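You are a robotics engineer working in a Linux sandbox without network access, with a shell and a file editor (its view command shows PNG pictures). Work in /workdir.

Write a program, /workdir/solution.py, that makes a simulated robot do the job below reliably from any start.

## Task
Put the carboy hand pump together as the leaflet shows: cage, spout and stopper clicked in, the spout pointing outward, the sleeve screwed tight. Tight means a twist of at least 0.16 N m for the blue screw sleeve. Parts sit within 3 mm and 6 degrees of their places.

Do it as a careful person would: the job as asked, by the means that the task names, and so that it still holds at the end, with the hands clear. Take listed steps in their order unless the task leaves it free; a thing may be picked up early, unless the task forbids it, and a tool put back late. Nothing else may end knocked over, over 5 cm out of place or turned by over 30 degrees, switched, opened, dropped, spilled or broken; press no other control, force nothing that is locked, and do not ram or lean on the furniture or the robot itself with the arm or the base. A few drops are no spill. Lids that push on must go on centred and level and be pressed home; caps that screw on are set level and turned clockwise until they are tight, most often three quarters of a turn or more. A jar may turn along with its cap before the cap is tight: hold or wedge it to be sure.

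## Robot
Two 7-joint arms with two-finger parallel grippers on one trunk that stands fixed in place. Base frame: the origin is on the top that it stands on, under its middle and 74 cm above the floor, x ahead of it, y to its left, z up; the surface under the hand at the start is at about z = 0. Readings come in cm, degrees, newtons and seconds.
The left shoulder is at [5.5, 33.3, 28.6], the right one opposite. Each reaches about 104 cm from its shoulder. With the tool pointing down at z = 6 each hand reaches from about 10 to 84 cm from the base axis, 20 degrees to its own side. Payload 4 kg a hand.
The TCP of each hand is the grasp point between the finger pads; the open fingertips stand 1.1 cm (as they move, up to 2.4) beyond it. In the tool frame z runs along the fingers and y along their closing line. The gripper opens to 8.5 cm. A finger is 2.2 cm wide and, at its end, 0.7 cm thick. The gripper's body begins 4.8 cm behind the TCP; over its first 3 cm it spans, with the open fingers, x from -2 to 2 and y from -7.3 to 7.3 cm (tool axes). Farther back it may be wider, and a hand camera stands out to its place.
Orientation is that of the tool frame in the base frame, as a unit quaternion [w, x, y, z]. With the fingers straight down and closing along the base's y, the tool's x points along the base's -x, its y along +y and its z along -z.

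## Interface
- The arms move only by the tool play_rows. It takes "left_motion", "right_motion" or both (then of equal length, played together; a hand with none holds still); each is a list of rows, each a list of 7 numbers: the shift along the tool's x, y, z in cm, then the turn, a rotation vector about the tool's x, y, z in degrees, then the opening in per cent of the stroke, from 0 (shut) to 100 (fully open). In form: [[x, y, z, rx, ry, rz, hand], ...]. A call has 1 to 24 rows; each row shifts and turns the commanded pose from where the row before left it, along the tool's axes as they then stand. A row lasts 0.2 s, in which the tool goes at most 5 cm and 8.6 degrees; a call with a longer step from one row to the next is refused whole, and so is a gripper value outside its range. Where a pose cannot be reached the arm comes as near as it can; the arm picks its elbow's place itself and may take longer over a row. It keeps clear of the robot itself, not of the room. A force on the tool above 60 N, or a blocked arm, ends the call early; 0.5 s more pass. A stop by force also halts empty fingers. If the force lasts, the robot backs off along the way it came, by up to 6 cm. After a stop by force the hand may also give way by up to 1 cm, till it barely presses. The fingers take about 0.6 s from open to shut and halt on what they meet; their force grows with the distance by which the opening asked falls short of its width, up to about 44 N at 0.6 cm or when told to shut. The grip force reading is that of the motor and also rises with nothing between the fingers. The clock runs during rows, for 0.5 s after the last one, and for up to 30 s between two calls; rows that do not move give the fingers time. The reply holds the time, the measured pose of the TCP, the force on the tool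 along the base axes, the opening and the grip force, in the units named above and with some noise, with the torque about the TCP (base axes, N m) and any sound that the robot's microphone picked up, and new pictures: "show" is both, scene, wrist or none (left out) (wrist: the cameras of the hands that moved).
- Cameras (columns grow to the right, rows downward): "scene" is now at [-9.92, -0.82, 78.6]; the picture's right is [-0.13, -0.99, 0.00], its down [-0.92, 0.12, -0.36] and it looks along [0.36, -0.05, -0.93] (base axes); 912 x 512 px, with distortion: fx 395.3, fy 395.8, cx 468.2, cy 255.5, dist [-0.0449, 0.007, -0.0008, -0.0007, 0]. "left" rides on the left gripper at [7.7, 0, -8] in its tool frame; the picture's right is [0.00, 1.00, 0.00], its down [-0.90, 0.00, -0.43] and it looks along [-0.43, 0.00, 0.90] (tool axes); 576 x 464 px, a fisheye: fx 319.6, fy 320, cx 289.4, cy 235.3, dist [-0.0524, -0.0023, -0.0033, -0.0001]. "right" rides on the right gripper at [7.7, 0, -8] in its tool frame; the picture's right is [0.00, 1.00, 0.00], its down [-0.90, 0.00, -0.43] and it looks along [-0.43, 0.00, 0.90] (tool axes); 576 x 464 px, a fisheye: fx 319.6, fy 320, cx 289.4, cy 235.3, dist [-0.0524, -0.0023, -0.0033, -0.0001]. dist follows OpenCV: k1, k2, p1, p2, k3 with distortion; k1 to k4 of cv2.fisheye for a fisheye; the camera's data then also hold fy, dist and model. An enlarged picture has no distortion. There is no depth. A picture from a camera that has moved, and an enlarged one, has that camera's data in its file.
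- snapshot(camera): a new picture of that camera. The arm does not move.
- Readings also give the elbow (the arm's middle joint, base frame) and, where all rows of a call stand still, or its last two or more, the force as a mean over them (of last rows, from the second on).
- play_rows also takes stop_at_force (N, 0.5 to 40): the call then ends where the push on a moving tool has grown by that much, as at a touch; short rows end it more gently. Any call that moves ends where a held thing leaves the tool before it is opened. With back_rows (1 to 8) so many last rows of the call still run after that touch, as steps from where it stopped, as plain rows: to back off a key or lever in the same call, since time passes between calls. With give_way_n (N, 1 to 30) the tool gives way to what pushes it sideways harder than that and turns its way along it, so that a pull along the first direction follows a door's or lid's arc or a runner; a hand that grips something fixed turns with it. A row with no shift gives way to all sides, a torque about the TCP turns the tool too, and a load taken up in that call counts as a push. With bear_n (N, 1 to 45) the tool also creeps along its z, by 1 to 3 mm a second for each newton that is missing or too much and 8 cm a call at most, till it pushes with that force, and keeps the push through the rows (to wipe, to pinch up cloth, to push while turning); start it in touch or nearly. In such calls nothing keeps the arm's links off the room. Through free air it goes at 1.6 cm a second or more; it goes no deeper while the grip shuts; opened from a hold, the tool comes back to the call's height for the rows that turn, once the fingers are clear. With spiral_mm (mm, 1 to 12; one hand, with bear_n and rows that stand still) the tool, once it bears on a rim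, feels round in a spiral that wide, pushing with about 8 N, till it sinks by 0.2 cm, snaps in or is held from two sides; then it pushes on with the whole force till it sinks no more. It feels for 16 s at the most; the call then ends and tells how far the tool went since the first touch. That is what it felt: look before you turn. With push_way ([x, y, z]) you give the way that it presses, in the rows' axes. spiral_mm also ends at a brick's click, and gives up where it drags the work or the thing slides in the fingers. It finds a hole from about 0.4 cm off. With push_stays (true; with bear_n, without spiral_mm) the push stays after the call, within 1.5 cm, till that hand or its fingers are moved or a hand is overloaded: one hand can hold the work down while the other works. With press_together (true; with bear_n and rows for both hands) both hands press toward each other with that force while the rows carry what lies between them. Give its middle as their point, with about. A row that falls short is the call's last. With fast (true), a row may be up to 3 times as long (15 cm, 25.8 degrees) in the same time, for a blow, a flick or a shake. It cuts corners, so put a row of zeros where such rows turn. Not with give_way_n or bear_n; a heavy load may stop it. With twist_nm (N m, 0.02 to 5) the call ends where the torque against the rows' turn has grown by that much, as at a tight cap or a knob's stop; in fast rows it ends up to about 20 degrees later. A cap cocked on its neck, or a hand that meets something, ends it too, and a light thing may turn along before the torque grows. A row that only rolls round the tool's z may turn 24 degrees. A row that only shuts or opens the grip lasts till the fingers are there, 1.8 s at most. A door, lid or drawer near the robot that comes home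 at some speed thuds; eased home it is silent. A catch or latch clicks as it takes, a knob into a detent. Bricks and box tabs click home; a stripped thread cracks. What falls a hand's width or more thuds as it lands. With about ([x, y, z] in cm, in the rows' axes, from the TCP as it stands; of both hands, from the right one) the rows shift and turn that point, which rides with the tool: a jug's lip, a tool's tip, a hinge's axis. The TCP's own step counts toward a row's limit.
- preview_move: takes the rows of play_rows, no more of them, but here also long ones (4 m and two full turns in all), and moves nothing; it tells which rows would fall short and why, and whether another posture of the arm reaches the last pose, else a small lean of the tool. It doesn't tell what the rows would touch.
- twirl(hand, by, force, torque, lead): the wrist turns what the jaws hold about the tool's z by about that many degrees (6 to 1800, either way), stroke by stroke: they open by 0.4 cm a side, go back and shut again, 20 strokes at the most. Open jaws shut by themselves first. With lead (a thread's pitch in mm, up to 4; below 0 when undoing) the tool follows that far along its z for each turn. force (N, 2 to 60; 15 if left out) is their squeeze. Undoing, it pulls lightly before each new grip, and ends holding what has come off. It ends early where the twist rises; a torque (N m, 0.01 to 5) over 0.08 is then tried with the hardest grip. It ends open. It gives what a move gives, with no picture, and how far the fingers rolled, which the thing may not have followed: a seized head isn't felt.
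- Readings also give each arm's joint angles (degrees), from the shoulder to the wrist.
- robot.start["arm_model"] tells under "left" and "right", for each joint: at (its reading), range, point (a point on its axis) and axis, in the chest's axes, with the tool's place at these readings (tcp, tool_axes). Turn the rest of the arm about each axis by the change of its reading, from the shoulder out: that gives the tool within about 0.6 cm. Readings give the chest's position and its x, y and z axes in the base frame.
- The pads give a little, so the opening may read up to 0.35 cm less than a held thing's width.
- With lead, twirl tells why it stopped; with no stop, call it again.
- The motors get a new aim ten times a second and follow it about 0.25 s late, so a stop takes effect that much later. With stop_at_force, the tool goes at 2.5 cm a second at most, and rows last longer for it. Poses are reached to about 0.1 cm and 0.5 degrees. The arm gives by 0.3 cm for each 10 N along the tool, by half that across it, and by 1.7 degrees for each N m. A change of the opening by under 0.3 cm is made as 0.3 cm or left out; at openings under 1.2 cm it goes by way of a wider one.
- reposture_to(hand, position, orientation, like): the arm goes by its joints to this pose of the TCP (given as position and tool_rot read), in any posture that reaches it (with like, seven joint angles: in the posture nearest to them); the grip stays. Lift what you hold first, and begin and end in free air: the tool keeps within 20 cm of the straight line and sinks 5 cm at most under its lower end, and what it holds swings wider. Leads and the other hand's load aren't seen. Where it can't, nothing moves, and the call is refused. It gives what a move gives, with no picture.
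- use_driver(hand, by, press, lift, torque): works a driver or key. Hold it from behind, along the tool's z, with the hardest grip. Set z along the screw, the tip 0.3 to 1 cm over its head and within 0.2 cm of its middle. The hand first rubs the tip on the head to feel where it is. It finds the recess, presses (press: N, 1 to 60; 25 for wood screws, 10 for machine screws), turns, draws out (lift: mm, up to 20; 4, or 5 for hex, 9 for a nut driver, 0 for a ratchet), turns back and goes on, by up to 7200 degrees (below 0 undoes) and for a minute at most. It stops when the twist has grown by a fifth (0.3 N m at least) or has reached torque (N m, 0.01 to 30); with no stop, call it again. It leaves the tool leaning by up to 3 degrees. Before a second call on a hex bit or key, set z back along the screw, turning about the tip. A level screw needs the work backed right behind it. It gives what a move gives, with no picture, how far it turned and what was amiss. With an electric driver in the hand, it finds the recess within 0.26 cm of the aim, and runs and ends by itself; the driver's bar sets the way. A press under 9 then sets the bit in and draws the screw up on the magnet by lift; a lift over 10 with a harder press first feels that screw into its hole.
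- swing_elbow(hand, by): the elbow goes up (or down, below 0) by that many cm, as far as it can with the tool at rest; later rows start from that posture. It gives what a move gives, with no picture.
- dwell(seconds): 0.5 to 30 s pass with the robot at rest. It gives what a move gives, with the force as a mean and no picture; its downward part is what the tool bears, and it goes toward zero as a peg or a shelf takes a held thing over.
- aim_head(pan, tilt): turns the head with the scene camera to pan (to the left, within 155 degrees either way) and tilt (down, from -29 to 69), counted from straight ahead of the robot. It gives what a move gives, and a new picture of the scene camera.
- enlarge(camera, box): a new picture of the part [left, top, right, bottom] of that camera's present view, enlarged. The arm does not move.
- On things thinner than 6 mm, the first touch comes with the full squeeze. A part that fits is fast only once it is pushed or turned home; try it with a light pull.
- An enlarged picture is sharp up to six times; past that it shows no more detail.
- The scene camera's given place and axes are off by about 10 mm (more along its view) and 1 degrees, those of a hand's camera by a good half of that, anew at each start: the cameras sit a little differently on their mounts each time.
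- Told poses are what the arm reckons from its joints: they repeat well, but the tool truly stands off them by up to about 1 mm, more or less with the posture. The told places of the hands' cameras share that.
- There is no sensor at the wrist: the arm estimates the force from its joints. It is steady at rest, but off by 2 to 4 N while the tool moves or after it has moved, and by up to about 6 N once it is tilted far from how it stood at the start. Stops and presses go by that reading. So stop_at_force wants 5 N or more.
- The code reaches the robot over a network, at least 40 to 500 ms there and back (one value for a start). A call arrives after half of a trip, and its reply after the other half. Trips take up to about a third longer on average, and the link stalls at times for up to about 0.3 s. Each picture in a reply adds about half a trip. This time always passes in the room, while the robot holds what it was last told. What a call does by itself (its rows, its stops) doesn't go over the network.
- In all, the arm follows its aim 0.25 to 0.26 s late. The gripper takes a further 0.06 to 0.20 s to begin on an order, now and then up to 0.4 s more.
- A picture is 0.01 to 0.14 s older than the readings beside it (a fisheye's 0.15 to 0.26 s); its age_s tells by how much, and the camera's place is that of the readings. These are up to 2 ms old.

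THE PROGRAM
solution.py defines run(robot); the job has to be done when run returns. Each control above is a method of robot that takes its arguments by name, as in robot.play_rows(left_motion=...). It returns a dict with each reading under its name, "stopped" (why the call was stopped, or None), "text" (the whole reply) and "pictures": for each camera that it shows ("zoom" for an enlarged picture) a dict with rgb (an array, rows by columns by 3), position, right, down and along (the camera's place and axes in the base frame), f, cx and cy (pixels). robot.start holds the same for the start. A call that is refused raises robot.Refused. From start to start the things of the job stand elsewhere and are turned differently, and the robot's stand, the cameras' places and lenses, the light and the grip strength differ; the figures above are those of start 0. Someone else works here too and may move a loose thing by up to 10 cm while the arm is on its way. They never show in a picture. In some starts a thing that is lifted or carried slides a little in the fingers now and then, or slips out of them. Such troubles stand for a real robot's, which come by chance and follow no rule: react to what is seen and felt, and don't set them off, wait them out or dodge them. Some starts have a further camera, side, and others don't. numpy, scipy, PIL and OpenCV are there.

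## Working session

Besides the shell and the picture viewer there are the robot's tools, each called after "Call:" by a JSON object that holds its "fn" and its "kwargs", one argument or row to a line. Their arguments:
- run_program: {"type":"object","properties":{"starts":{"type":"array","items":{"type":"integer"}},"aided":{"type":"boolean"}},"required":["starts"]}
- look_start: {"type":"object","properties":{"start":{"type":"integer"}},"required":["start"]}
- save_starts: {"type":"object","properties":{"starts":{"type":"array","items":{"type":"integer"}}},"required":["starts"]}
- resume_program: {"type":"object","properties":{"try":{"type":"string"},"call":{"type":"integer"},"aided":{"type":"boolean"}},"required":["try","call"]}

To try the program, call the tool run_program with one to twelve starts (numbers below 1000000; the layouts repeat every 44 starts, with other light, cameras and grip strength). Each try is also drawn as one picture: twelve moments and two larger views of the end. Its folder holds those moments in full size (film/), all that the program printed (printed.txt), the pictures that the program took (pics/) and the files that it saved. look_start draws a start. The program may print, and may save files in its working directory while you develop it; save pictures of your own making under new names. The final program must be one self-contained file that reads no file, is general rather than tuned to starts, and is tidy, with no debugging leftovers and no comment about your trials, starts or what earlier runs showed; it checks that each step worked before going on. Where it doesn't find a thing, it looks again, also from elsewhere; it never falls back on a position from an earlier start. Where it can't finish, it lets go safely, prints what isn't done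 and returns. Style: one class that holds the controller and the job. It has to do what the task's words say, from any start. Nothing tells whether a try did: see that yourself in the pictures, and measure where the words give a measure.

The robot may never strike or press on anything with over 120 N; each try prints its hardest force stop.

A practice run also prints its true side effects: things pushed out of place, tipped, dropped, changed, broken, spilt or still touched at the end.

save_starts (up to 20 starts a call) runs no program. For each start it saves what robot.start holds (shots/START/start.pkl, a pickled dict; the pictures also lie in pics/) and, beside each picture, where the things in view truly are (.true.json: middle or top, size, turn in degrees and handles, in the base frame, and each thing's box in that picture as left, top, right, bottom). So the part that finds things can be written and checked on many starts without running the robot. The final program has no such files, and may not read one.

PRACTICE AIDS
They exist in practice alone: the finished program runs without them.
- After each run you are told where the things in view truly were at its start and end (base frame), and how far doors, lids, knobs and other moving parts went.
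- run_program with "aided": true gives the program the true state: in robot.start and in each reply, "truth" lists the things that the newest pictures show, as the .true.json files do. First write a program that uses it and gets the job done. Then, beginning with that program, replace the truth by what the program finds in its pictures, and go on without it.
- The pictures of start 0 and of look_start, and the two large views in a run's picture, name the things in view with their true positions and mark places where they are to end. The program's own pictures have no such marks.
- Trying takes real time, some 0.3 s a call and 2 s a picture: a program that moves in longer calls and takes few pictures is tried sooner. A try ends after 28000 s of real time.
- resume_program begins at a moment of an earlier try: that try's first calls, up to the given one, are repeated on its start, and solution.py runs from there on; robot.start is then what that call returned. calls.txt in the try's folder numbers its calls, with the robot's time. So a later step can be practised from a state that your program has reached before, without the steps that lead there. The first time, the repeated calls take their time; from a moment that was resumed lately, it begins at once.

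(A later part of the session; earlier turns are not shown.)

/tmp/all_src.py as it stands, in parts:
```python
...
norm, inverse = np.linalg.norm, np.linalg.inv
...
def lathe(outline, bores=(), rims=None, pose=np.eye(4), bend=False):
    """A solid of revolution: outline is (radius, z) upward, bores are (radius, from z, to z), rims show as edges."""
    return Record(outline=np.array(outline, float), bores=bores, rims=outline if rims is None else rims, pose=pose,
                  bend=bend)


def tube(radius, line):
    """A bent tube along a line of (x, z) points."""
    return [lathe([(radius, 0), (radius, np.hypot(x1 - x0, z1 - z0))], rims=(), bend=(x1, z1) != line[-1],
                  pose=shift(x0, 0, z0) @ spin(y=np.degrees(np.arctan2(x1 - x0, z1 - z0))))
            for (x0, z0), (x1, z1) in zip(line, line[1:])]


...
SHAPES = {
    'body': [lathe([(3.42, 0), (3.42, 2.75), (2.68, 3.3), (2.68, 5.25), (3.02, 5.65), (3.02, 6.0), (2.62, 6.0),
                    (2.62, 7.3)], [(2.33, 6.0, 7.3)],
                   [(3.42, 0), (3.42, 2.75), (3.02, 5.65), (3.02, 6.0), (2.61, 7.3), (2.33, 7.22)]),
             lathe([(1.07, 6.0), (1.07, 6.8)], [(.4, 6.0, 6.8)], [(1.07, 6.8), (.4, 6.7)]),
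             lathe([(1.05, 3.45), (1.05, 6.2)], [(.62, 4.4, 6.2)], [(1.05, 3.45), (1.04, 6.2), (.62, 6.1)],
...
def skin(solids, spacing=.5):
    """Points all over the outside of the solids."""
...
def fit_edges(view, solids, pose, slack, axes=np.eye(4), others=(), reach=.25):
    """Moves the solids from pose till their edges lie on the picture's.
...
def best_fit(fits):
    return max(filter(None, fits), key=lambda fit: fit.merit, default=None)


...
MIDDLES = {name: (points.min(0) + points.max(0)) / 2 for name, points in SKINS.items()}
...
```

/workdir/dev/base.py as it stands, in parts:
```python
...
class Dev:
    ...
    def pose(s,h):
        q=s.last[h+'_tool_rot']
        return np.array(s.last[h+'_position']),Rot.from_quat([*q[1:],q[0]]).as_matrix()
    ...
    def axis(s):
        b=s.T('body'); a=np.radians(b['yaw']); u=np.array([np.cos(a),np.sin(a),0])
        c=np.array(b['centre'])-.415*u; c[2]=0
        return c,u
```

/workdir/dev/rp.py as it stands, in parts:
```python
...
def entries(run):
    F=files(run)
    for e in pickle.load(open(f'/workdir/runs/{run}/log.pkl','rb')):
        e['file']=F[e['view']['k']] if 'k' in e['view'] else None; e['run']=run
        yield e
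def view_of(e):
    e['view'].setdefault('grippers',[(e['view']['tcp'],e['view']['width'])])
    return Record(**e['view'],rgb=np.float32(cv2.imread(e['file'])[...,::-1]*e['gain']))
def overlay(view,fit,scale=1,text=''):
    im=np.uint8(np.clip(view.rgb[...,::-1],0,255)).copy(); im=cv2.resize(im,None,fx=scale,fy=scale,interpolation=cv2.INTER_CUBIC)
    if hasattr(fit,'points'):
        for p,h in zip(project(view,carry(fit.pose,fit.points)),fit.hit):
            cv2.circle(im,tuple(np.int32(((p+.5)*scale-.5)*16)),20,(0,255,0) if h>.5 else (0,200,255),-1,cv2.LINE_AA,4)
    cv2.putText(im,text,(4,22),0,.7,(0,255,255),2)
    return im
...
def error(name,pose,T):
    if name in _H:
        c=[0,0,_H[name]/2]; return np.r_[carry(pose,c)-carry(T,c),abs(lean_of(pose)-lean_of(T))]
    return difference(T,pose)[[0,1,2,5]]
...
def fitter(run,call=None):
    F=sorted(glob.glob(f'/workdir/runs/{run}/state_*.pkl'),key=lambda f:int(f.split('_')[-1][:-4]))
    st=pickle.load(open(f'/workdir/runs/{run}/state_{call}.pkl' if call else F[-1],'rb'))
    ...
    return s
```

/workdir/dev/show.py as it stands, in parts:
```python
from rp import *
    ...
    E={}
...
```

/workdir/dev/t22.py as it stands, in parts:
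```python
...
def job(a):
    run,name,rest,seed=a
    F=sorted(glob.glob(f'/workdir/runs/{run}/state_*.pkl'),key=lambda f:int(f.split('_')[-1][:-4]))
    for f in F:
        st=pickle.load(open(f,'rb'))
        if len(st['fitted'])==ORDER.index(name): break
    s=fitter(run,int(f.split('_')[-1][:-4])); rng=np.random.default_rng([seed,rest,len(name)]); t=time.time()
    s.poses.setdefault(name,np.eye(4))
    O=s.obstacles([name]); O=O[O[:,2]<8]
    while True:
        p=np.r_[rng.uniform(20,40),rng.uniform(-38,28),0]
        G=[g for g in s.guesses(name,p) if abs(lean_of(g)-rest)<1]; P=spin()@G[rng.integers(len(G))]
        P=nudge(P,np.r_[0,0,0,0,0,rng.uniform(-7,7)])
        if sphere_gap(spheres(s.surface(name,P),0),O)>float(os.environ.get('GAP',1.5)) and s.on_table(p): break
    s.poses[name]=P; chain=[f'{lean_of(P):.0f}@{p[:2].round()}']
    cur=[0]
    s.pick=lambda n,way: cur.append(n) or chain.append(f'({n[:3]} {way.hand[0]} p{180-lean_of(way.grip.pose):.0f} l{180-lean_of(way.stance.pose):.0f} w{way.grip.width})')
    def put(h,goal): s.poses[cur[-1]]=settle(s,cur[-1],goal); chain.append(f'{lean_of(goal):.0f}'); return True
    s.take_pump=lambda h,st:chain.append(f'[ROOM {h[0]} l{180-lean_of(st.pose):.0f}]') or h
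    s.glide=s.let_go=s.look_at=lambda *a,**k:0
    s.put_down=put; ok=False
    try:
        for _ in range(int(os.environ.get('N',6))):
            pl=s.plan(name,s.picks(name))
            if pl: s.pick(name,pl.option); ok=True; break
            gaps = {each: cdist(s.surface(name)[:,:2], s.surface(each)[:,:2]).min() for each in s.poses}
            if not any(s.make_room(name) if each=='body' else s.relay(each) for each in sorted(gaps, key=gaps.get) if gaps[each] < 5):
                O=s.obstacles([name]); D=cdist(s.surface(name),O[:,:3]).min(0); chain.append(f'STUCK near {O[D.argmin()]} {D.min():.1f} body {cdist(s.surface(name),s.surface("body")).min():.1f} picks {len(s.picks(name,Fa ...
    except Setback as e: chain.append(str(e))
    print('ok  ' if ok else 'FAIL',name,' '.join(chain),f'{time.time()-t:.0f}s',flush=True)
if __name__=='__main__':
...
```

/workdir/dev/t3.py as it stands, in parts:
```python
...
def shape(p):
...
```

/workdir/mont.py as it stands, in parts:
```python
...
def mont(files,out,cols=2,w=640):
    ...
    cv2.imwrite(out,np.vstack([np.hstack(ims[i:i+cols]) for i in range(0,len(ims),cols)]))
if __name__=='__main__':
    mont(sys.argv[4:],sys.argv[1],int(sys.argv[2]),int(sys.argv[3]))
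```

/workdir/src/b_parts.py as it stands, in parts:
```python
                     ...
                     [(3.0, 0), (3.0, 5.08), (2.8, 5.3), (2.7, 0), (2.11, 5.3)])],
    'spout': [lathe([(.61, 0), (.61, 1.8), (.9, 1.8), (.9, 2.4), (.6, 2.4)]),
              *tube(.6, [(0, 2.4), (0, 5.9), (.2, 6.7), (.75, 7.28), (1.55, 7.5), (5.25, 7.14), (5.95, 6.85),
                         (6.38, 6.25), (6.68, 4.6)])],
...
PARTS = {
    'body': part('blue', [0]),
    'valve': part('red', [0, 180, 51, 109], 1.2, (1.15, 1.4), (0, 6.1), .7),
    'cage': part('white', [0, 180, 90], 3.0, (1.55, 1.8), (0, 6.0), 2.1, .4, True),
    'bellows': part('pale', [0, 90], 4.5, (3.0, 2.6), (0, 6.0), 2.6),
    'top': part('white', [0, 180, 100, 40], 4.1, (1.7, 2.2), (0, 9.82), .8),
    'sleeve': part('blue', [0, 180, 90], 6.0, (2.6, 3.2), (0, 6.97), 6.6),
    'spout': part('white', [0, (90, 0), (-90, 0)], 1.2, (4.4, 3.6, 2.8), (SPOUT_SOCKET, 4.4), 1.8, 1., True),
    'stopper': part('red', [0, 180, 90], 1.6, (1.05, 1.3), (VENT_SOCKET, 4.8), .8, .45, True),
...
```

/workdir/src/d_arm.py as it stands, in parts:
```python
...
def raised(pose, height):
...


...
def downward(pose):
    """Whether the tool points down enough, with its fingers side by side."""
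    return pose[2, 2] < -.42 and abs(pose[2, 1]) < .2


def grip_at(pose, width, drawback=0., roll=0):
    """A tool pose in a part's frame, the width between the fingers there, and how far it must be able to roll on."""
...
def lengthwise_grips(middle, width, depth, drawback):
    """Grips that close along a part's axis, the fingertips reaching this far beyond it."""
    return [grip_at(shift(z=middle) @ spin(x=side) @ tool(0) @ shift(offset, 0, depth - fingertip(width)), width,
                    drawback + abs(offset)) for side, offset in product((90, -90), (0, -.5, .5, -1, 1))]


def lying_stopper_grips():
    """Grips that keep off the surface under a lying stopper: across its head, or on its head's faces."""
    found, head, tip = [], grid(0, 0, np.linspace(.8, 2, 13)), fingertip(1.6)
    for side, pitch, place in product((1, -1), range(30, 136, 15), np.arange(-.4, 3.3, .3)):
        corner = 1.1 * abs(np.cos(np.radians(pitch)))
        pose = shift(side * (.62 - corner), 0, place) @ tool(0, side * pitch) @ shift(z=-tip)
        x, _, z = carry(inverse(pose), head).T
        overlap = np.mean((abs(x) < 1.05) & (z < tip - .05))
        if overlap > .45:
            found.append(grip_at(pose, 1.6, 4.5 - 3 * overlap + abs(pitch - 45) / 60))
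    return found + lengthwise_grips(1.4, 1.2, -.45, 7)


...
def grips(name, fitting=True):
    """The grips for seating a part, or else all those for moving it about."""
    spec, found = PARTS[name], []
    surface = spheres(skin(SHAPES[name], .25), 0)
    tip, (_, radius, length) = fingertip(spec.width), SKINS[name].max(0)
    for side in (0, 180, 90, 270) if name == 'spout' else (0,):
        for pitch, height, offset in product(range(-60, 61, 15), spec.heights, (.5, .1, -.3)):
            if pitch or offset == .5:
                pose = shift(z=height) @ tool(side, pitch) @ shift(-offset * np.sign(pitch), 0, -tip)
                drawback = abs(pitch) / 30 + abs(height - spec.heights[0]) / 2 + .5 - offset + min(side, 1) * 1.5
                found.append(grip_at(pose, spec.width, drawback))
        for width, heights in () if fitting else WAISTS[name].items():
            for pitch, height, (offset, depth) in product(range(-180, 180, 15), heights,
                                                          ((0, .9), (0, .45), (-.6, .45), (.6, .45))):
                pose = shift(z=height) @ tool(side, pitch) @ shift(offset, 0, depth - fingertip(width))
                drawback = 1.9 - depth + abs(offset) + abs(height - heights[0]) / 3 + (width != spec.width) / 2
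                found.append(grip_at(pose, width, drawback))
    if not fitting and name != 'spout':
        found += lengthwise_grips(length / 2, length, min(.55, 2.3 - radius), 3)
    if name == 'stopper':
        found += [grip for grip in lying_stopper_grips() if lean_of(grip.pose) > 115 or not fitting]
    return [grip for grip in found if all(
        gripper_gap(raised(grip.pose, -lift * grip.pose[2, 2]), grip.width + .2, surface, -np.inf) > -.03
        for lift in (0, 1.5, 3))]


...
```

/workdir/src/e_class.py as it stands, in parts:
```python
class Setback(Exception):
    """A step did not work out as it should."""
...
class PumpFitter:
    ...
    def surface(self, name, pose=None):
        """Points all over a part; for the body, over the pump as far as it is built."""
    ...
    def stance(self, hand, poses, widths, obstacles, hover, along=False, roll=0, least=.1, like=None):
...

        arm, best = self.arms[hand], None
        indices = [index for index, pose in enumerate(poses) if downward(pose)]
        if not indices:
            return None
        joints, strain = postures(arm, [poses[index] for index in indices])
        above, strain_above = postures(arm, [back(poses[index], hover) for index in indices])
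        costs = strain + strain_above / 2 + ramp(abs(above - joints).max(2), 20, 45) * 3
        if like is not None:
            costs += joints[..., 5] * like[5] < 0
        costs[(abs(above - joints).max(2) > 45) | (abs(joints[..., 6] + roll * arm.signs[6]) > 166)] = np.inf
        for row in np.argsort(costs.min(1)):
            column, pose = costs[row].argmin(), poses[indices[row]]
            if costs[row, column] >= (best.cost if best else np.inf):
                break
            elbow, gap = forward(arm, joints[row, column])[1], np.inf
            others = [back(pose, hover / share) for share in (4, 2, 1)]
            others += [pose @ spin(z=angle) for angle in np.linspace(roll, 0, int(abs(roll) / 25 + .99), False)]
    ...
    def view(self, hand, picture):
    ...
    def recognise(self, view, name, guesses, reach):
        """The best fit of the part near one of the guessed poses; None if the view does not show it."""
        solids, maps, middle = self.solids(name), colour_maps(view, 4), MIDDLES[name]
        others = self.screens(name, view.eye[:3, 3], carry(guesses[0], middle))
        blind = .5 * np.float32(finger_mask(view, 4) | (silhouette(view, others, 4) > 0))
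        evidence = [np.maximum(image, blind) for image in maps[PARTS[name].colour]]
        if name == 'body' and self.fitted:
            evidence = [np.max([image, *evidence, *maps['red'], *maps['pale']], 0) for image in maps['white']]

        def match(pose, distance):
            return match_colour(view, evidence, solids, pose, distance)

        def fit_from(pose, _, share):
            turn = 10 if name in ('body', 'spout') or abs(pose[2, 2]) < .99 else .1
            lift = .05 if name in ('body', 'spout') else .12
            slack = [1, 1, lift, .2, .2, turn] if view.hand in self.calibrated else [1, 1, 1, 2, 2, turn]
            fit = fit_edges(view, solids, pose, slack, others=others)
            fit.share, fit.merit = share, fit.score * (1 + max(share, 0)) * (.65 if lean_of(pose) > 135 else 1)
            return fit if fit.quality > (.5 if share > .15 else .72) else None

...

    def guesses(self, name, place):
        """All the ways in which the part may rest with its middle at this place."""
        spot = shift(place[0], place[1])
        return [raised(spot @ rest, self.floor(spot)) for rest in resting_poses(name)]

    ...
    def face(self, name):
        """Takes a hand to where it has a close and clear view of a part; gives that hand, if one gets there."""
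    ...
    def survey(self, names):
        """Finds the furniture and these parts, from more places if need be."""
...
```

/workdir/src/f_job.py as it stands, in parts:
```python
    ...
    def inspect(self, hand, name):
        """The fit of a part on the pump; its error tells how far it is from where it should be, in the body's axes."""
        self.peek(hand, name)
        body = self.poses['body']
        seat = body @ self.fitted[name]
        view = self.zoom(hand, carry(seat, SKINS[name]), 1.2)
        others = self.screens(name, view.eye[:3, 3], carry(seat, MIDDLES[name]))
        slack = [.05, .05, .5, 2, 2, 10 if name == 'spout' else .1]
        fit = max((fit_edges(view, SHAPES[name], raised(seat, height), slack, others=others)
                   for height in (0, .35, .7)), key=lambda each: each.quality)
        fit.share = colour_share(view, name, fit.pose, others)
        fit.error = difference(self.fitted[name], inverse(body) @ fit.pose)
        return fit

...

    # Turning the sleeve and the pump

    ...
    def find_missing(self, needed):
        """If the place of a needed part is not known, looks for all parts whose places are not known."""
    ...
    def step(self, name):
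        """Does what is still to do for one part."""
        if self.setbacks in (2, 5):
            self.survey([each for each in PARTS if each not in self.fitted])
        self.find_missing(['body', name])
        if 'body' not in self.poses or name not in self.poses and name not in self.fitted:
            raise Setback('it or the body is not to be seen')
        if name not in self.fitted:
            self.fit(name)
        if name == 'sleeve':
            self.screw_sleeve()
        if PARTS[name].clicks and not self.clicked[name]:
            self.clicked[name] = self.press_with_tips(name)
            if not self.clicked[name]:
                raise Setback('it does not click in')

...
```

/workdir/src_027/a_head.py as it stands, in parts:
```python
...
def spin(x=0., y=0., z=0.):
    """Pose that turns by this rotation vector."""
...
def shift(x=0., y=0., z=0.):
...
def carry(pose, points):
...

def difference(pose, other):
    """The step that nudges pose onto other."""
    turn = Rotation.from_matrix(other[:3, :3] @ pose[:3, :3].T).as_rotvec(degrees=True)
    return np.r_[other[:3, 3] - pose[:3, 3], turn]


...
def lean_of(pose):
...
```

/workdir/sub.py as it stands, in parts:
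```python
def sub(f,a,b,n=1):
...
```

View /tmp/f.png

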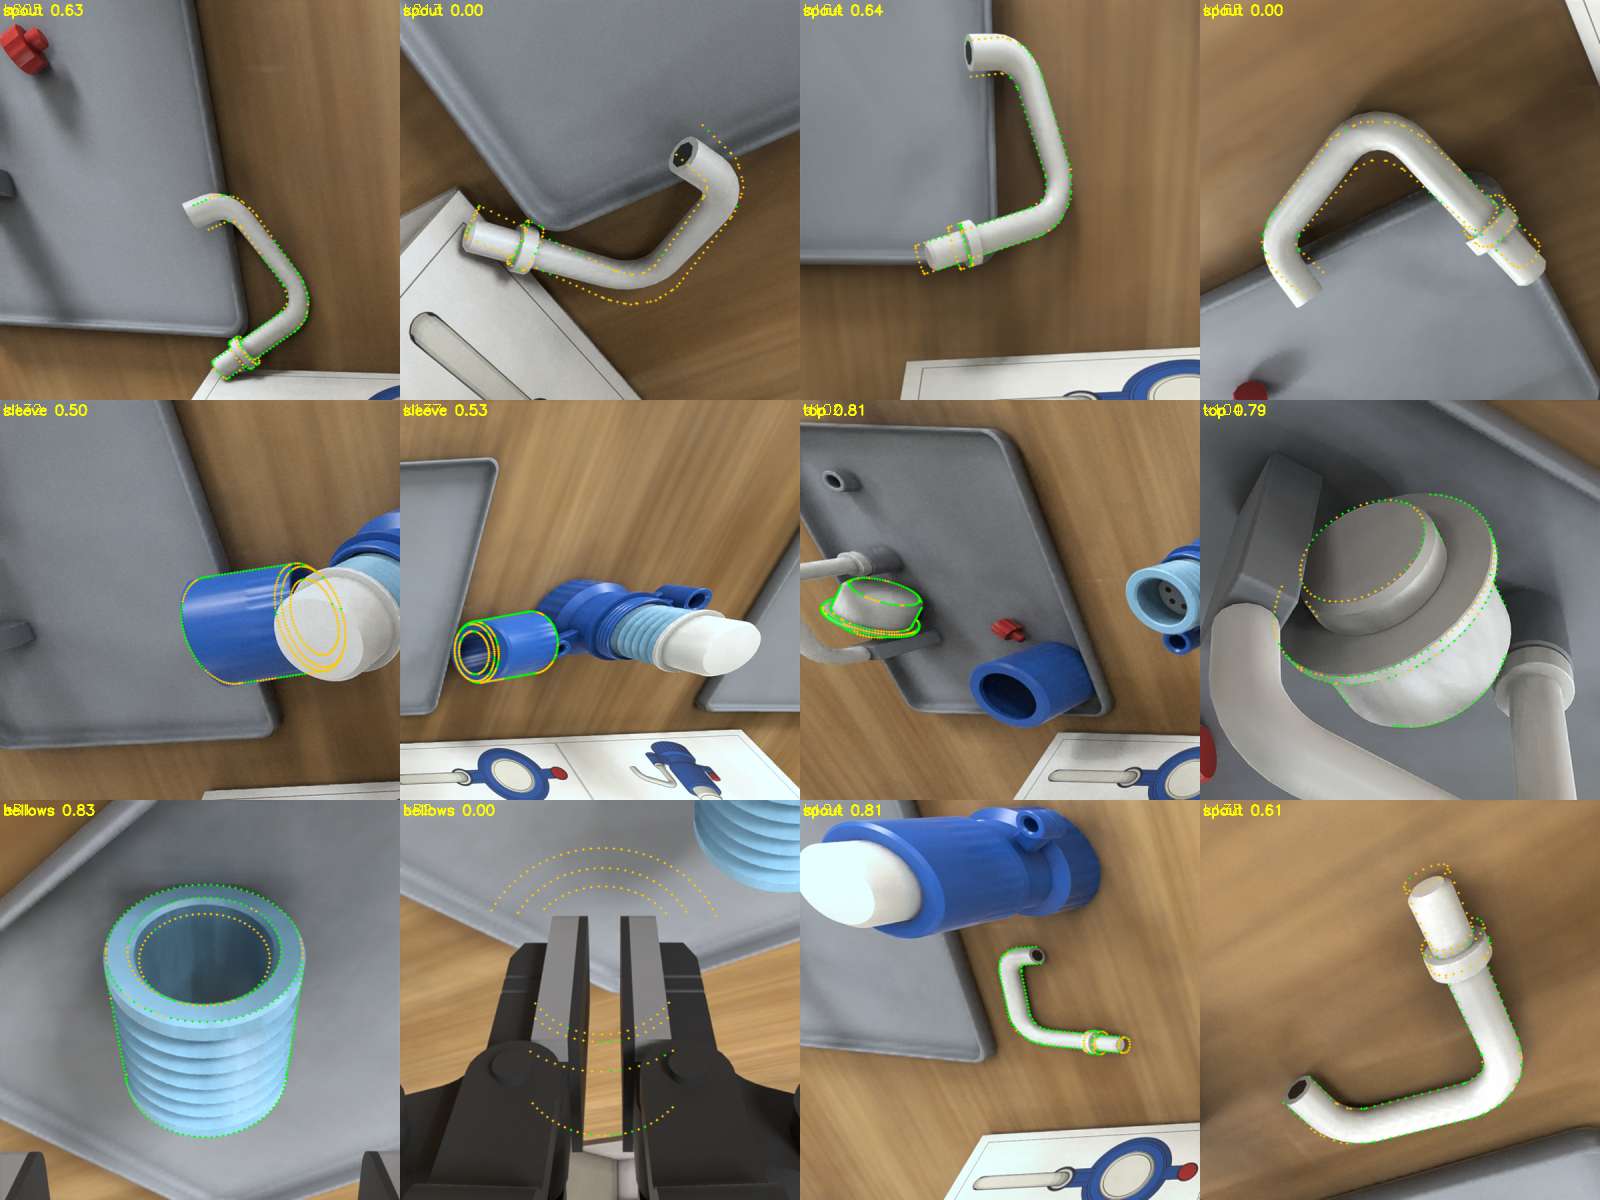

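```bash
cd /workdir && python3 - <<'E'
s=open('src/e_class.py').read()
a=s.index("        def fit_from(pose, _, share):"); b=s.index("    def guesses(self")
s=s[:a]+'''        def fit_from(pose, _, share, propped=False):
            turn = 10 if name in ('body', 'spout') or abs(pose[2, 2]) < .99 else .1
            lift = .05 if name in ('body', 'spout') else .12
            slack = [1, 1, lift, .2, .2, turn] if view.hand in self.calibrated else [1, 1, 1, 2, 2, turn]
            fit = fit_edges(view, solids, pose, [2, 2, 2, 20, 20, 20] if propped else slack, others=others)
            doubt = .65 if propped or lean_of(pose) > 135 else 1
            fit.share, fit.merit = share, fit.score * (1 + max(share, 0)) * doubt
            return fit

        def best_pose():
            return max(fits, key=lambda fit: fit.merit).pose

        matches = sorted((match(guess, reach) for guess in guesses), key=lambda each: -each[1])
        if len(guesses) == 1:
            fits = [fit_from(*match(matches[0][0], 1)), fit_from(guesses[0], *match(guesses[0], .2)[1:])]
        else:
            leans, floor = [round(lean_of(each[0]) / 10) for each in matches], self.floor(guesses[0] @ shift(*middle))
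            matches = [match(raised(pose, self.floor(pose @ shift(*middle)) - floor), 1)
                       for rank, (pose, *_) in enumerate(matches) if rank < 4 or leans.index(leans[rank]) == rank]
            fits = [fit_from(*each) for each in matches if each[2] > .15]
            if fits and (name == 'body' or lean_of(best_pose()) > 10):
                fits.append(fit_from(*match(turned_about(best_pose(), middle, z=180), 1)))
            if fits and lean_of(best_pose()) > 10 and name != 'spout':
                fits.append(fit_from(*match(self.guesses(name, carry(best_pose(), middle))[0], .2)))
        if self.setbacks and name != 'body' and fits and .3 < max(fit.quality * (fit.share > .25) for fit in fits) < .75:
            fits += [fit_from(*match(raised(turned_about(best_pose(), middle, x, y), .5), 1), propped=True)
                     for x, y in ((0, 0), (15, 0), (-15, 0), (0, 15), (0, -15))]
        return best_fit(fit for fit in fits if fit.quality > (.5 if fit.share > .15 else .72))

'''+s[b:]
open('src/e_class.py','w').write(s)
E
cat > e1.py <<'E'
from sub import sub
sub('src/a_head.py','''def difference(''','''def turned_about(pose, point, x=0., y=0., z=0.):
    """The pose turned about one of its own points by this rotation vector, in the outer axes."""
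    pivot = carry(pose, point)
    return shift(*pivot) @ spin(x, y, z) @ shift(*-pivot) @ pose


def difference(''')
sub('src/b_parts.py',"[0, (90, 0), (-90, 0)]","[0, (93, 0), (-93, 0)]")
sub('src/d_arm.py',"abs(pose[2, 1]) < .2","abs(pose[2, 1]) < .45")
sub('src/d_arm.py',"with its fingers side by side","with its fingers about side by side")
sub('src/e_class.py','''        if like is not None:
            costs +=''','''        costs += 4 * abs(np.array(poses)[indices, 2, 1:2])
        if like is not None:
            costs +=''')
sub('src/e_class.py','''        """The best fit of the part near one of the guessed poses; None if the view does not show it."""''','''        """The best fit of the part near one of the guessed poses; None if the view does not show it.

        After a setback, a part that fits none of them well is also tried as propped on something.
        """''')
E
python3 e1.py; cd dev; cat > t24.py <<'E'
from rp import *
import time
from multiprocessing import Pool
def job(a):
    run,k=a.split(':'); run='028_start'+run if '_' not in run else run
    e=[e for e in entries(run) if e['view']['k']==int(k) and e['kind']=='see'][-1]; v=view_of(e); s=fitter(run); s.setbacks=1; n=e['name']; t=time.time()
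    s.poses.pop(n,None)
    f=s.recognise(v,n,s.guesses(n,carry(e['pose'],MIDDLES[n])),7)
    if f: print(a,n,f'q {f.quality:.2f} sh {f.share:.2f} mid',carry(f.pose,MIDDLES[n]),'z',f.pose[2,:3],'low',s.surface(n,f.pose)[:,2].min().round(2),n!='spout' and error(n,f.pose,e['truth']),f'{time.time()-t:.0f}s')
    cv2.imwrite(f'/tmp/k{a.replace(":","_")}.png',overlay(v,f or Record(),600/v.rgb.shape[0],f'{f.quality if f else 0:.2f}')); return f'/tmp/k{a.replace(":","_")}.png'
if __name__=='__main__':
    os.system('python3 ../mont.py /tmp/m.png 5 320 '+' '.join(Pool(2).map(job,sys.argv[1:],1)))
E
python3 t24.py 8:133 8:205 8:213 16:148 16:164 16:166 6:132 6:137 15:124 15:142 7:11 17:79 17:80 17:90 17:119 | sort -V
```

```text
6:132 sleeve q 0.55 sh 0.55 mid [32.07 -5.99  5.96] z [-0.96  0.24 -0.15] low 2.65 [-0.73  1.21  2.36 23.39] 1s
6:137 sleeve q 0.74 sh 0.68 mid [32.58 -7.94  4.51] z [-0.96  0.12 -0.26] low 0.98 [-0.22 -0.74  0.91 30.19] 0s
8:133 spout q 0.92 sh 0.56 mid [ 40.2  -28.62   1.46] z [ 0.21  0.96 -0.2 ] low -0.26 False 1s
8:205 spout q 0.92 sh 0.65 mid [ 39.96 -28.7    1.5 ] z [ 0.19  0.96 -0.22] low -0.25 False 1s
15:124 spout q 0.87 sh 0.61 mid [ 35.05 -21.41   0.8 ] z [-0.   -1.   -0.05] low -0.01 False 0s
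16:148 spout q 0.95 sh 0.48 mid [ 37.82 -11.83   1.66] z [ 0.12  0.92 -0.38] low -0.41 False 1s
16:164 spout q 0.91 sh 0.61 mid [ 37.64 -11.54   1.84] z [ 0.12  0.91 -0.39] low -0.27 False 1s
17:79 bellows q 0.64 sh 0.81 mid [25.46  9.94  2.6 ] z [-1.  0. -0.] low 0.34 [-0.14 -0.06 -0.1   0.03] 0s
17:80 bellows q 0.66 sh 0.86 mid [25.55 10.05  2.67] z [-1.  0. -0.] low 0.4 [-0.05  0.05 -0.03  0.06] 0s
17:90 bellows q 0.51 sh 0.84 mid [14.13 15.6   2.67] z [-1.  0.  0.] low 0.41 [-0.17 -0.1  -0.03  0.02] 0s
17:119 bellows q 0.62 sh 0.84 mid [14.31 15.71  2.68] z [-1. -0. -0.] low 0.41 [ 0.01  0.01 -0.02  0.03] 0smultiprocessing.pool.RemoteTraceback: 
"""
Traceback (most recent call last):
  File "/workdir/dev/t24.py", line 6, in job
    e=[e for e in entries(run) if e['view']['k']==int(k) and e['kind']=='see'][-1]; v=view_of(e); s=fitter(run); s.setbacks=1; n=e['name']; t=time.time()
                                                                                                    ~~~~~~^^^^^
  File "/workdir/dev/rp.py", line 49, in fitter
    st=pickle.load(open(f'/workdir/runs/{run}/state_{call}.pkl' if call else F[-1],'rb'))
                                                                             ~^^^^
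IndexError: list index out of range
"""

The above exception was the direct cause of the following exception:

Traceback (most recent call last):
  File "/workdir/dev/t24.py", line 12, in <module>
    os.system('python3 ../mont.py /tmp/m.png 5 320 '+' '.join(Pool(2).map(job,sys.argv[1:],1)))
                                                              ~~~~~~~~~~~^^^^^^^^^^^^^^^^^^^^
IndexError: list index out of range
```

View /tmp/m.png

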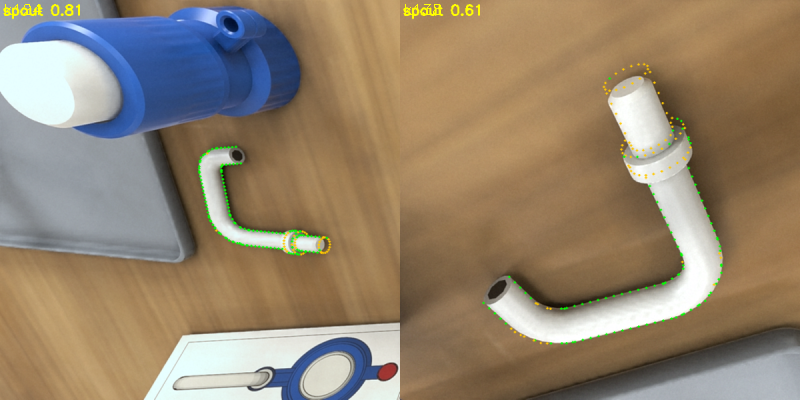

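```bash
cd /workdir/dev && cat > t25.py <<'E'
from rp import *
import rp
from scipy.optimize import minimize
V=[]
for a in '15:124 15:142 15:120 8:205 8:213 16:164 16:166 16:148'.split():
    run,k=a.split(':'); run='028_start'+run
    E=[e for e in entries(run) if e['view']['k']==int(k) and e['kind']=='see']; e=E[-1]; v=view_of(e); s=fitter(run); s.setbacks=1; s.poses.pop('spout',None)
    if k not in('142','213','166'): P=s.recognise(v,'spout',s.guesses('spout',carry(e['pose'],MIDDLES['spout'])),7).pose
    f=fit_edges(v,SHAPES['spout'],P,[.5,.5,.5,5,5,5],reach=.4); print(a,f.quality,difference(P,f.pose)); V.append([v,f.pose])
def shape(p):
    z0,r0,ch,zc,rc,r,*l=p; line=[(0,zc),(0,l[0])]+[tuple(x) for x in np.reshape(l[1:],(-1,2))]
    return [lathe([(r0-ch,z0),(r0,z0+ch),(r0,1.8),(rc,1.8),(rc,zc),(r,zc)],rims=[(r0-ch,z0),(r0,1.8),(rc,1.8),(rc,zc),(r,zc)]),*tube(r,line)]
p=np.array([.2,.6,.06,2.4,.9,.6,5.9,.2,6.7,.75,7.28,1.55,7.5,5.25,7.14,5.95,6.85,6.38,6.25,6.68,4.6])
def score(p,upd=False):
    S=shape(p); t=0
    for x in V:
        f=fit_edges(x[0],S,x[1],[.1,.1,.1,1,1,1],reach=.1); t+=f.quality
        if upd: x[1]=f.pose
    return t/len(V)
best=score(p,True); print(best)
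from multiprocessing import Pool
for step in (.1,.04):
    for i in [0,3,20,19,18,17,12,14,4,1,2,5]:
        for rep in range(3):
            c=[p+np.eye(len(p))[i]*step*sg*(.4 if i in(1,2,4,5) else 1) for sg in (1,-1)]
            with Pool(2) as P: r=P.map(score,c)
            if max(r)>best+.002: p=c[int(np.argmax(r))]; score(p,True); best=score(p)
            else: break
    print(best,p)
ims=[]
for i,(v,P) in enumerate(V):
    f=fit_edges(v,shape(p),P,[.5,.5,.5,5,5,5],reach=.1); pts=carry(f.pose,skin(shape(p))); print(round(f.quality,2),(pts.min(0)+pts.max(0))/2,pts[:,2].min().round(2),f.pose[2,:3])
    cv2.imwrite(f'/tmp/k{i}.png',overlay(v,f,600/v.rgb.shape[0])); ims.append(f'/tmp/k{i}.png')
os.system('python3 ../mont.py /tmp/m.png 3 520 '+' '.join([ims[1],ims[4],ims[6]]))
E
timeout 570 python3 t25.py
```

```text
15:124 0.9291182833830385 [ 0.05 -0.31 -0.21  0.89 -0.67  0.68]
15:142 0.0 [0. 0. 0. 0. 0. 0.]
15:120 0.9371076021481448 [ 0.08 -0.01 -0.25 -0.03  0.34  0.26]
8:205 0.9211473135712017 [-0.   -0.01 -0.03  0.06  0.14 -0.07]
8:213 0.9059879026070932 [ 0.14  0.04  0.01  0.72  1.89 -0.56]
16:164 0.9060308919826132 [ 0.    0.    0.01 -0.03 -0.01  0.  ]
16:166 0.8579540886845451 [ 0.09 -0.05  0.19  0.37  0.31 -0.41]
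16:148 0.9467204090225907 [-0.    0.    0.01 -0.18  0.09 -0.06]
0.78618069079453
0.8245601951880507 [0.   0.6  0.1  2.4  0.9  0.6  5.9  0.2  6.7  0.75 7.28 1.55 7.5  5.25 7.14 5.95 6.85 6.38 6.25 6.68 4.6 ]
0.8285529220964871 [0.   0.6  0.1  2.4  0.9  0.6  5.9  0.2  6.7  0.75 7.28 1.55 7.5  5.25 7.18 5.95 6.85 6.38 6.25 6.68 4.6 ]
0.95 [ 35.24 -21.93   0.56] -0.36 [-0.01 -1.   -0.05]
0.0 [ 35.12 -21.59   0.9 ] -0.01 [-0.   -1.   -0.05]
0.97 [ 35.21 -21.64   0.58] -0.33 [ 0.   -1.   -0.04]
0.93 [ 40.37 -27.6    1.18] -0.27 [ 0.2   0.96 -0.22]
0.95 [ 40.52 -27.51   1.43] -0.02 [ 0.21  0.96 -0.19]
0.95 [ 37.91 -10.95   1.81] -0.12 [ 0.11  0.91 -0.39]
0.9 [ 38.01 -10.94   1.94] -0.02 [ 0.13  0.91 -0.4 ]
0.96 [ 38.01 -11.15   1.62] -0.26 [ 0.13  0.91 -0.38]
```

View /tmp/m.png

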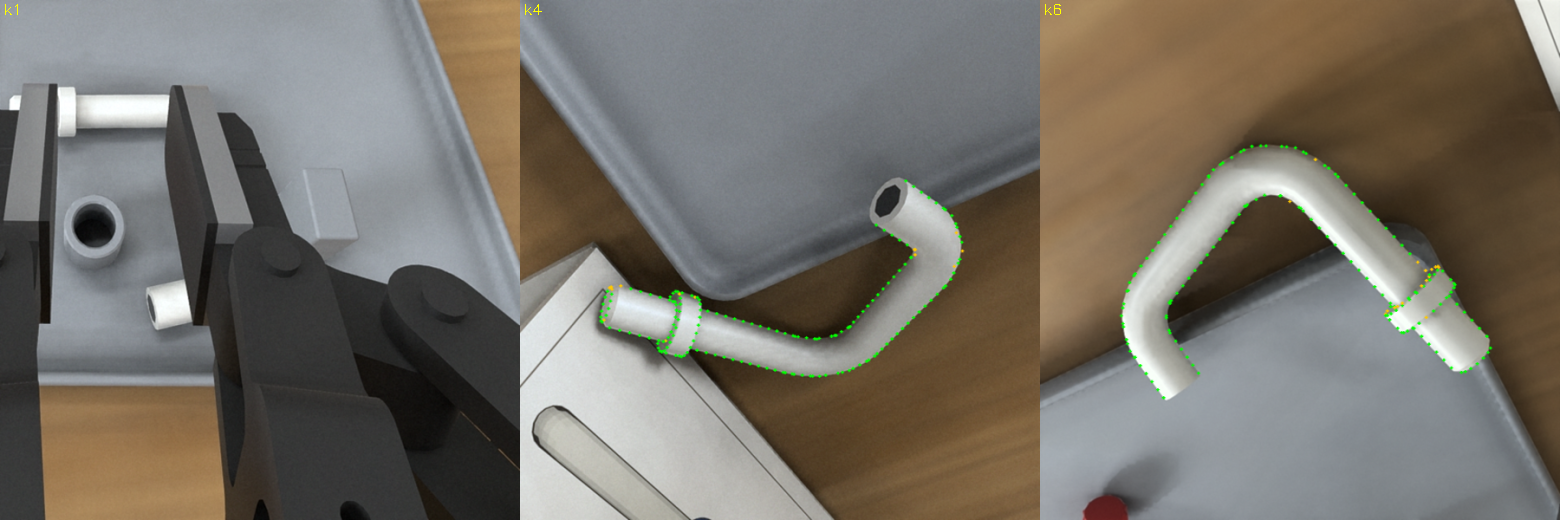

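```bash
cd /workdir && W=170 ./lg 028_start15 505 541 'route|leaflet|SETBACK|STEP| body ' | cut -c1-170 | head -24; cd dev; python3 show.py 028_start15 4 400 138 139 140 141
```

```text
[505] see#128 l spout 72 [38.62 -17.47 0.89] yaw 174 lean 90 q 0.81 share 0.51 sc 16.0 err [0.38 4.2 1.29 -0.81]
[506] see#129 l spout 72 [38.61 -17.48 0.89] yaw 174 lean 90 q 0.80 share 0.55 sc 15.8 err [0.37 4.19 1.29 -0.79]
[520] see#138 r spout 1 [38.58 -17.59 0.79] yaw 175 lean 90 q 0.60 share 0.73 sc 6.2 err [0.34 4.08 1.19 -0.16]
[520] see#138 r spout 72 [38.55 -17.5 0.83] yaw 175 lean 90 q 0.61 share 0.61 sc 6.1 err [0.31 4.17 1.23 0.33]
[520] unseen#138 spout
[520] PLAN spout 2 None 5.2s
[520] PICK spout right open 2.5 pitch 60 lean 30
[524] see#139 r spout 1 [38.48 -17.59 0.81] yaw 176 lean 91 q 0.70 share 0.85 sc 10.5 err [0.25 4.09 1.21 1.04]
[524] see#139 r spout 72 [38.48 -17.68 0.89] yaw 176 lean 90 q 0.57 share 0.70 sc 6.3 err [0.24 4. 1.29 1.07]
[524] unseen#139 spout
[529] held#140 spout w 1.2 (([-0.09, -0.01, -0.19, -0.01, -0.45, -0.28]), 'q 0.79', 'err [0.22 4.05 1.2 -0.13]')
[534] held#141 spout w 1.2 (([-0.01, 0.03, 0.02, -0.05, -0. , -0.03]), 'q 0.76', 'err [-0.06 -0.07 0.01 0.6]')
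[536] glide right STOP off [-0.03 0.01 0.53] F [-1.6 -1.4 2.8] w 1.2
[537] play_rows {'bear_n': 9, 'spiral_mm': 5} ['stopped in row 2 (right hand): it sank and bears again, or is held from two sides; the commanded pose is now t']
[537] bear right 9 {'spiral_mm': 5} moved [-0.06 -0.03 -1.69] F [-0.4 0.4 1.2] other [1. -3.2 1.3]
[540] unseen#142 spout
```

View /tmp/m.png

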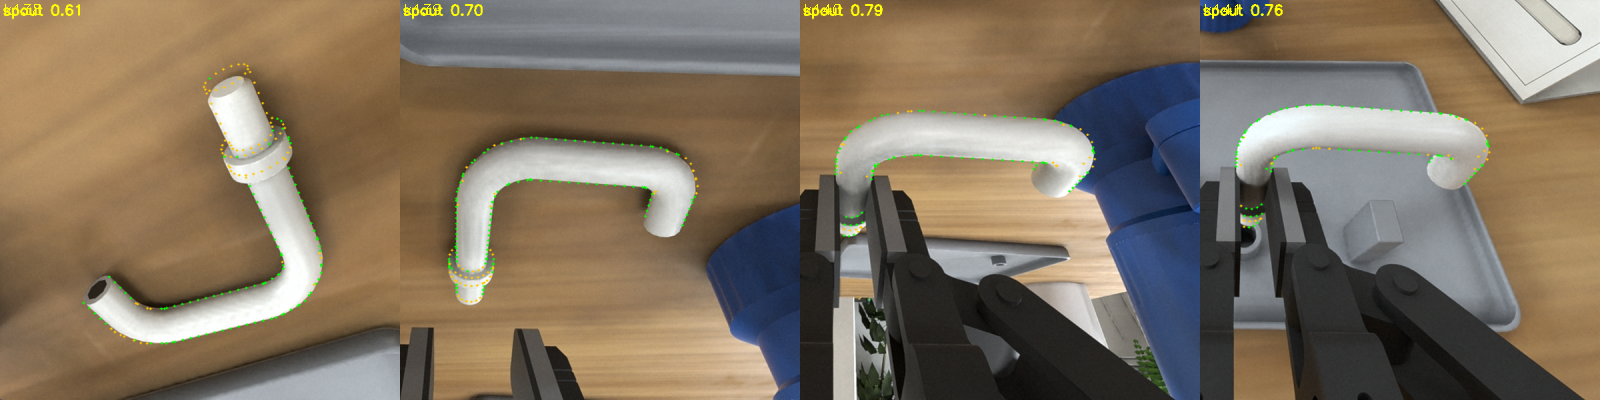

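```bash
cd /workdir && cat > e1.py <<'E'
from sub import sub
sub('src/b_parts.py',"[lathe([(.61, 0), (.61, 1.8), (.9, 1.8), (.9, 2.4), (.6, 2.4)]),","[lathe([(.5, 0), (.6, .1), (.6, 1.8), (.9, 1.8), (.9, 2.4), (.6, 2.4)],\n                    rims=[(.5, 0), (.6, 1.8), (.9, 1.8), (.9, 2.4), (.6, 2.4)]),")
sub('src/b_parts.py',"(5.25, 7.14)","(5.25, 7.17)")
sub('src/d_arm.py','''    if not fitting and name != 'spout':
        found += lengthwise_grips(length / 2, length, min(.55, 2.3 - radius), 3)
''','''    if not fitting and name == 'spout':
        found += [grip for turn in (5, 185) for grip in lengthwise_grips(shift(3.4, 0, 7.33) @ spin(y=turn), 1.2, .4, 3)]
    elif not fitting:
        found += lengthwise_grips(shift(z=length / 2), length, min(.55, 2.3 - radius), 3)
''')
sub('src/d_arm.py','''    """Grips that close along a part's axis, the fingertips reaching this far beyond it."""
    return [grip_at(shift(z=middle) @ spin''','''    """Grips that close along the z axis of the pose middle, the fingertips reaching this far beyond that axis."""
    return [grip_at(middle @ spin''')
sub('src/d_arm.py',"lengthwise_grips(1.4, 1.2,","lengthwise_grips(shift(z=1.4), 1.2,")
sub('src/e_class.py','''        if self.setbacks and name != 'body' and fits and .3 < max(fit.quality * (fit.share > .25) for fit in fits) < .75:
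            fits += [fit_from(*match(raised(turned_about(best_pose(), middle, x, y), .5), 1), propped=True)
                     for x, y in ((0, 0), (15, 0), (-15, 0), (0, 15), (0, -15))]
''','''        if self.setbacks and name != 'body' and 0 < max((fit.quality for fit in fits if fit.share > .2), default=0) < .75:
            ends = [turned_about(best_pose(), middle, z=turn) for turn in ((0,) if name == 'spout' else (0, 180))]
            fits += [fit_from(*match(raised(turned_about(pose, middle, x, y), .5), 1), propped=True)
                     for pose in ends for x, y in product((0, 14, -14), repeat=2)]
''')
sub('src/f_job.py','''        """The fit of a part on the pump; its error tells how far it is from where it should be, in the body's axes."""
''','''        """The fit of a part on the pump, with how far it is off in the body's axes and whether it counts as seated."""
''')
s=open('src/f_job.py').read()
a=s.index("        return fit\n\n    def confirm"); b=s.index("    # Turning the sleeve")
s=s[:a]+'''        askew = fit.error[2] > PARTS[name].slack + .15 or fit.error[2] > .1 and norm(fit.error[3:5]) > 6
        fit.seated = fit.share > .4 and not (askew and fit.quality > .7)
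        return fit

    def confirm(self, hand, name):
        """Makes sure that a part is seen in its seat. One that sits askew or lies elsewhere counts as loose again."""
        if self.inspect(hand, name).seated or self.clicked[name]:
            return
        fit = self.inspect(self.face(name) or hand, name)
        if fit.seated:
            return
        if fit.share > .4:
            self.poses[name] = fit.pose
        else:
            self.survey([name])
        if name in self.poses:
            del self.fitted[name]
            raise Setback(f'the {name} is not in its seat')

    def look_in_seat(self, name):
        """Counts a part that is nowhere on the table as fitted, if it shows in its seat."""
        seated, self.fitted[name], self.clicked[name] = False, PARTS[name].seat, False
        try:
            hand = self.face(name)
            fit = hand and self.inspect(hand, name)
            if fit and fit.share > .4 and fit.quality > .6:
                seated = fit.seated
                self.poses.update({} if seated else {name: fit.pose})
        finally:
            if not seated:
                del self.fitted[name]

'''+s[b:]
s=s.replace('''        self.find_missing(['body', name])
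''','''        self.find_missing(['body', name])
        if 'body' in self.poses and name not in self.poses and name not in self.fitted:
            self.look_in_seat(name)
''')
open('src/f_job.py','w').write(s)
E
python3 e1.py; cd dev; sed -i "s/s=fitter(run); s.setbacks=1; n=/s=fitter(run) if glob.glob(f'..\/runs\/{run}\/state*') else stub(e); s.setbacks=1; n=/" t24.py;  python3 t24.py 8:133 8:205 8:213 16:148 16:164 16:166 6:132 6:137 15:124 15:138 7:11 17:79 17:80 17:90 17:119 | sort -V
```

```text
6:132 sleeve q 0.61 sh 0.58 mid [32.04 -5.96  6.03] z [-0.96  0.23  0.14] low 2.71 [-0.76  1.24  2.43  7.18] 1s
6:137 sleeve q 0.87 sh 0.74 mid [32.77 -7.47  3.89] z [-0.92 -0.29  0.25] low 0.31 [-0.03 -0.27  0.29  0.25] 1s
7:11 body q 0.65 sh 0.65 mid [49.15  1.19  3.62] z [ 0. -0.  1.] low -0.03 [-0.74 -1.02 -0.03 -0.65] 0s
8:133 spout q 0.94 sh 0.55 mid [ 40.16 -28.61   1.54] z [ 0.21  0.96 -0.19] low -0.17 False 1s
8:205 spout q 0.93 sh 0.66 mid [ 39.97 -28.7    1.52] z [ 0.19  0.95 -0.23] low -0.26 False 1s
15:124 spout q 0.91 sh 0.64 mid [ 35.05 -21.41   0.79] z [-0.   -1.   -0.05] low -0.02 False 0s
15:138 spout q 0.92 sh 0.65 mid [ 35.   -21.45   0.75] z [-0.   -1.   -0.06] low -0.05 False 1s
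16:148 spout q 0.96 sh 0.48 mid [ 37.73 -11.69   1.91] z [ 0.14  0.91 -0.38] low -0.22 False 1s
16:164 spout q 0.95 sh 0.62 mid [ 37.67 -11.54   2.  ] z [ 0.11  0.91 -0.39] low -0.1 False 1s
17:79 bellows q 0.64 sh 0.81 mid [25.46  9.94  2.6 ] z [-1.  0. -0.] low 0.34 [-0.14 -0.06 -0.1   0.03] 1s
17:80 bellows q 0.66 sh 0.86 mid [25.55 10.05  2.67] z [-1.  0. -0.] low 0.4 [-0.05  0.05 -0.03  0.06] 1s
17:90 bellows q 0.51 sh 0.84 mid [14.13 15.6   2.67] z [-1.  0.  0.] low 0.41 [-0.17 -0.1  -0.03  0.02] 1s
17:119 bellows q 0.62 sh 0.84 mid [14.31 15.71  2.68] z [-1. -0. -0.] low 0.41 [ 0.01  0.01 -0.02  0.03] 1s
```

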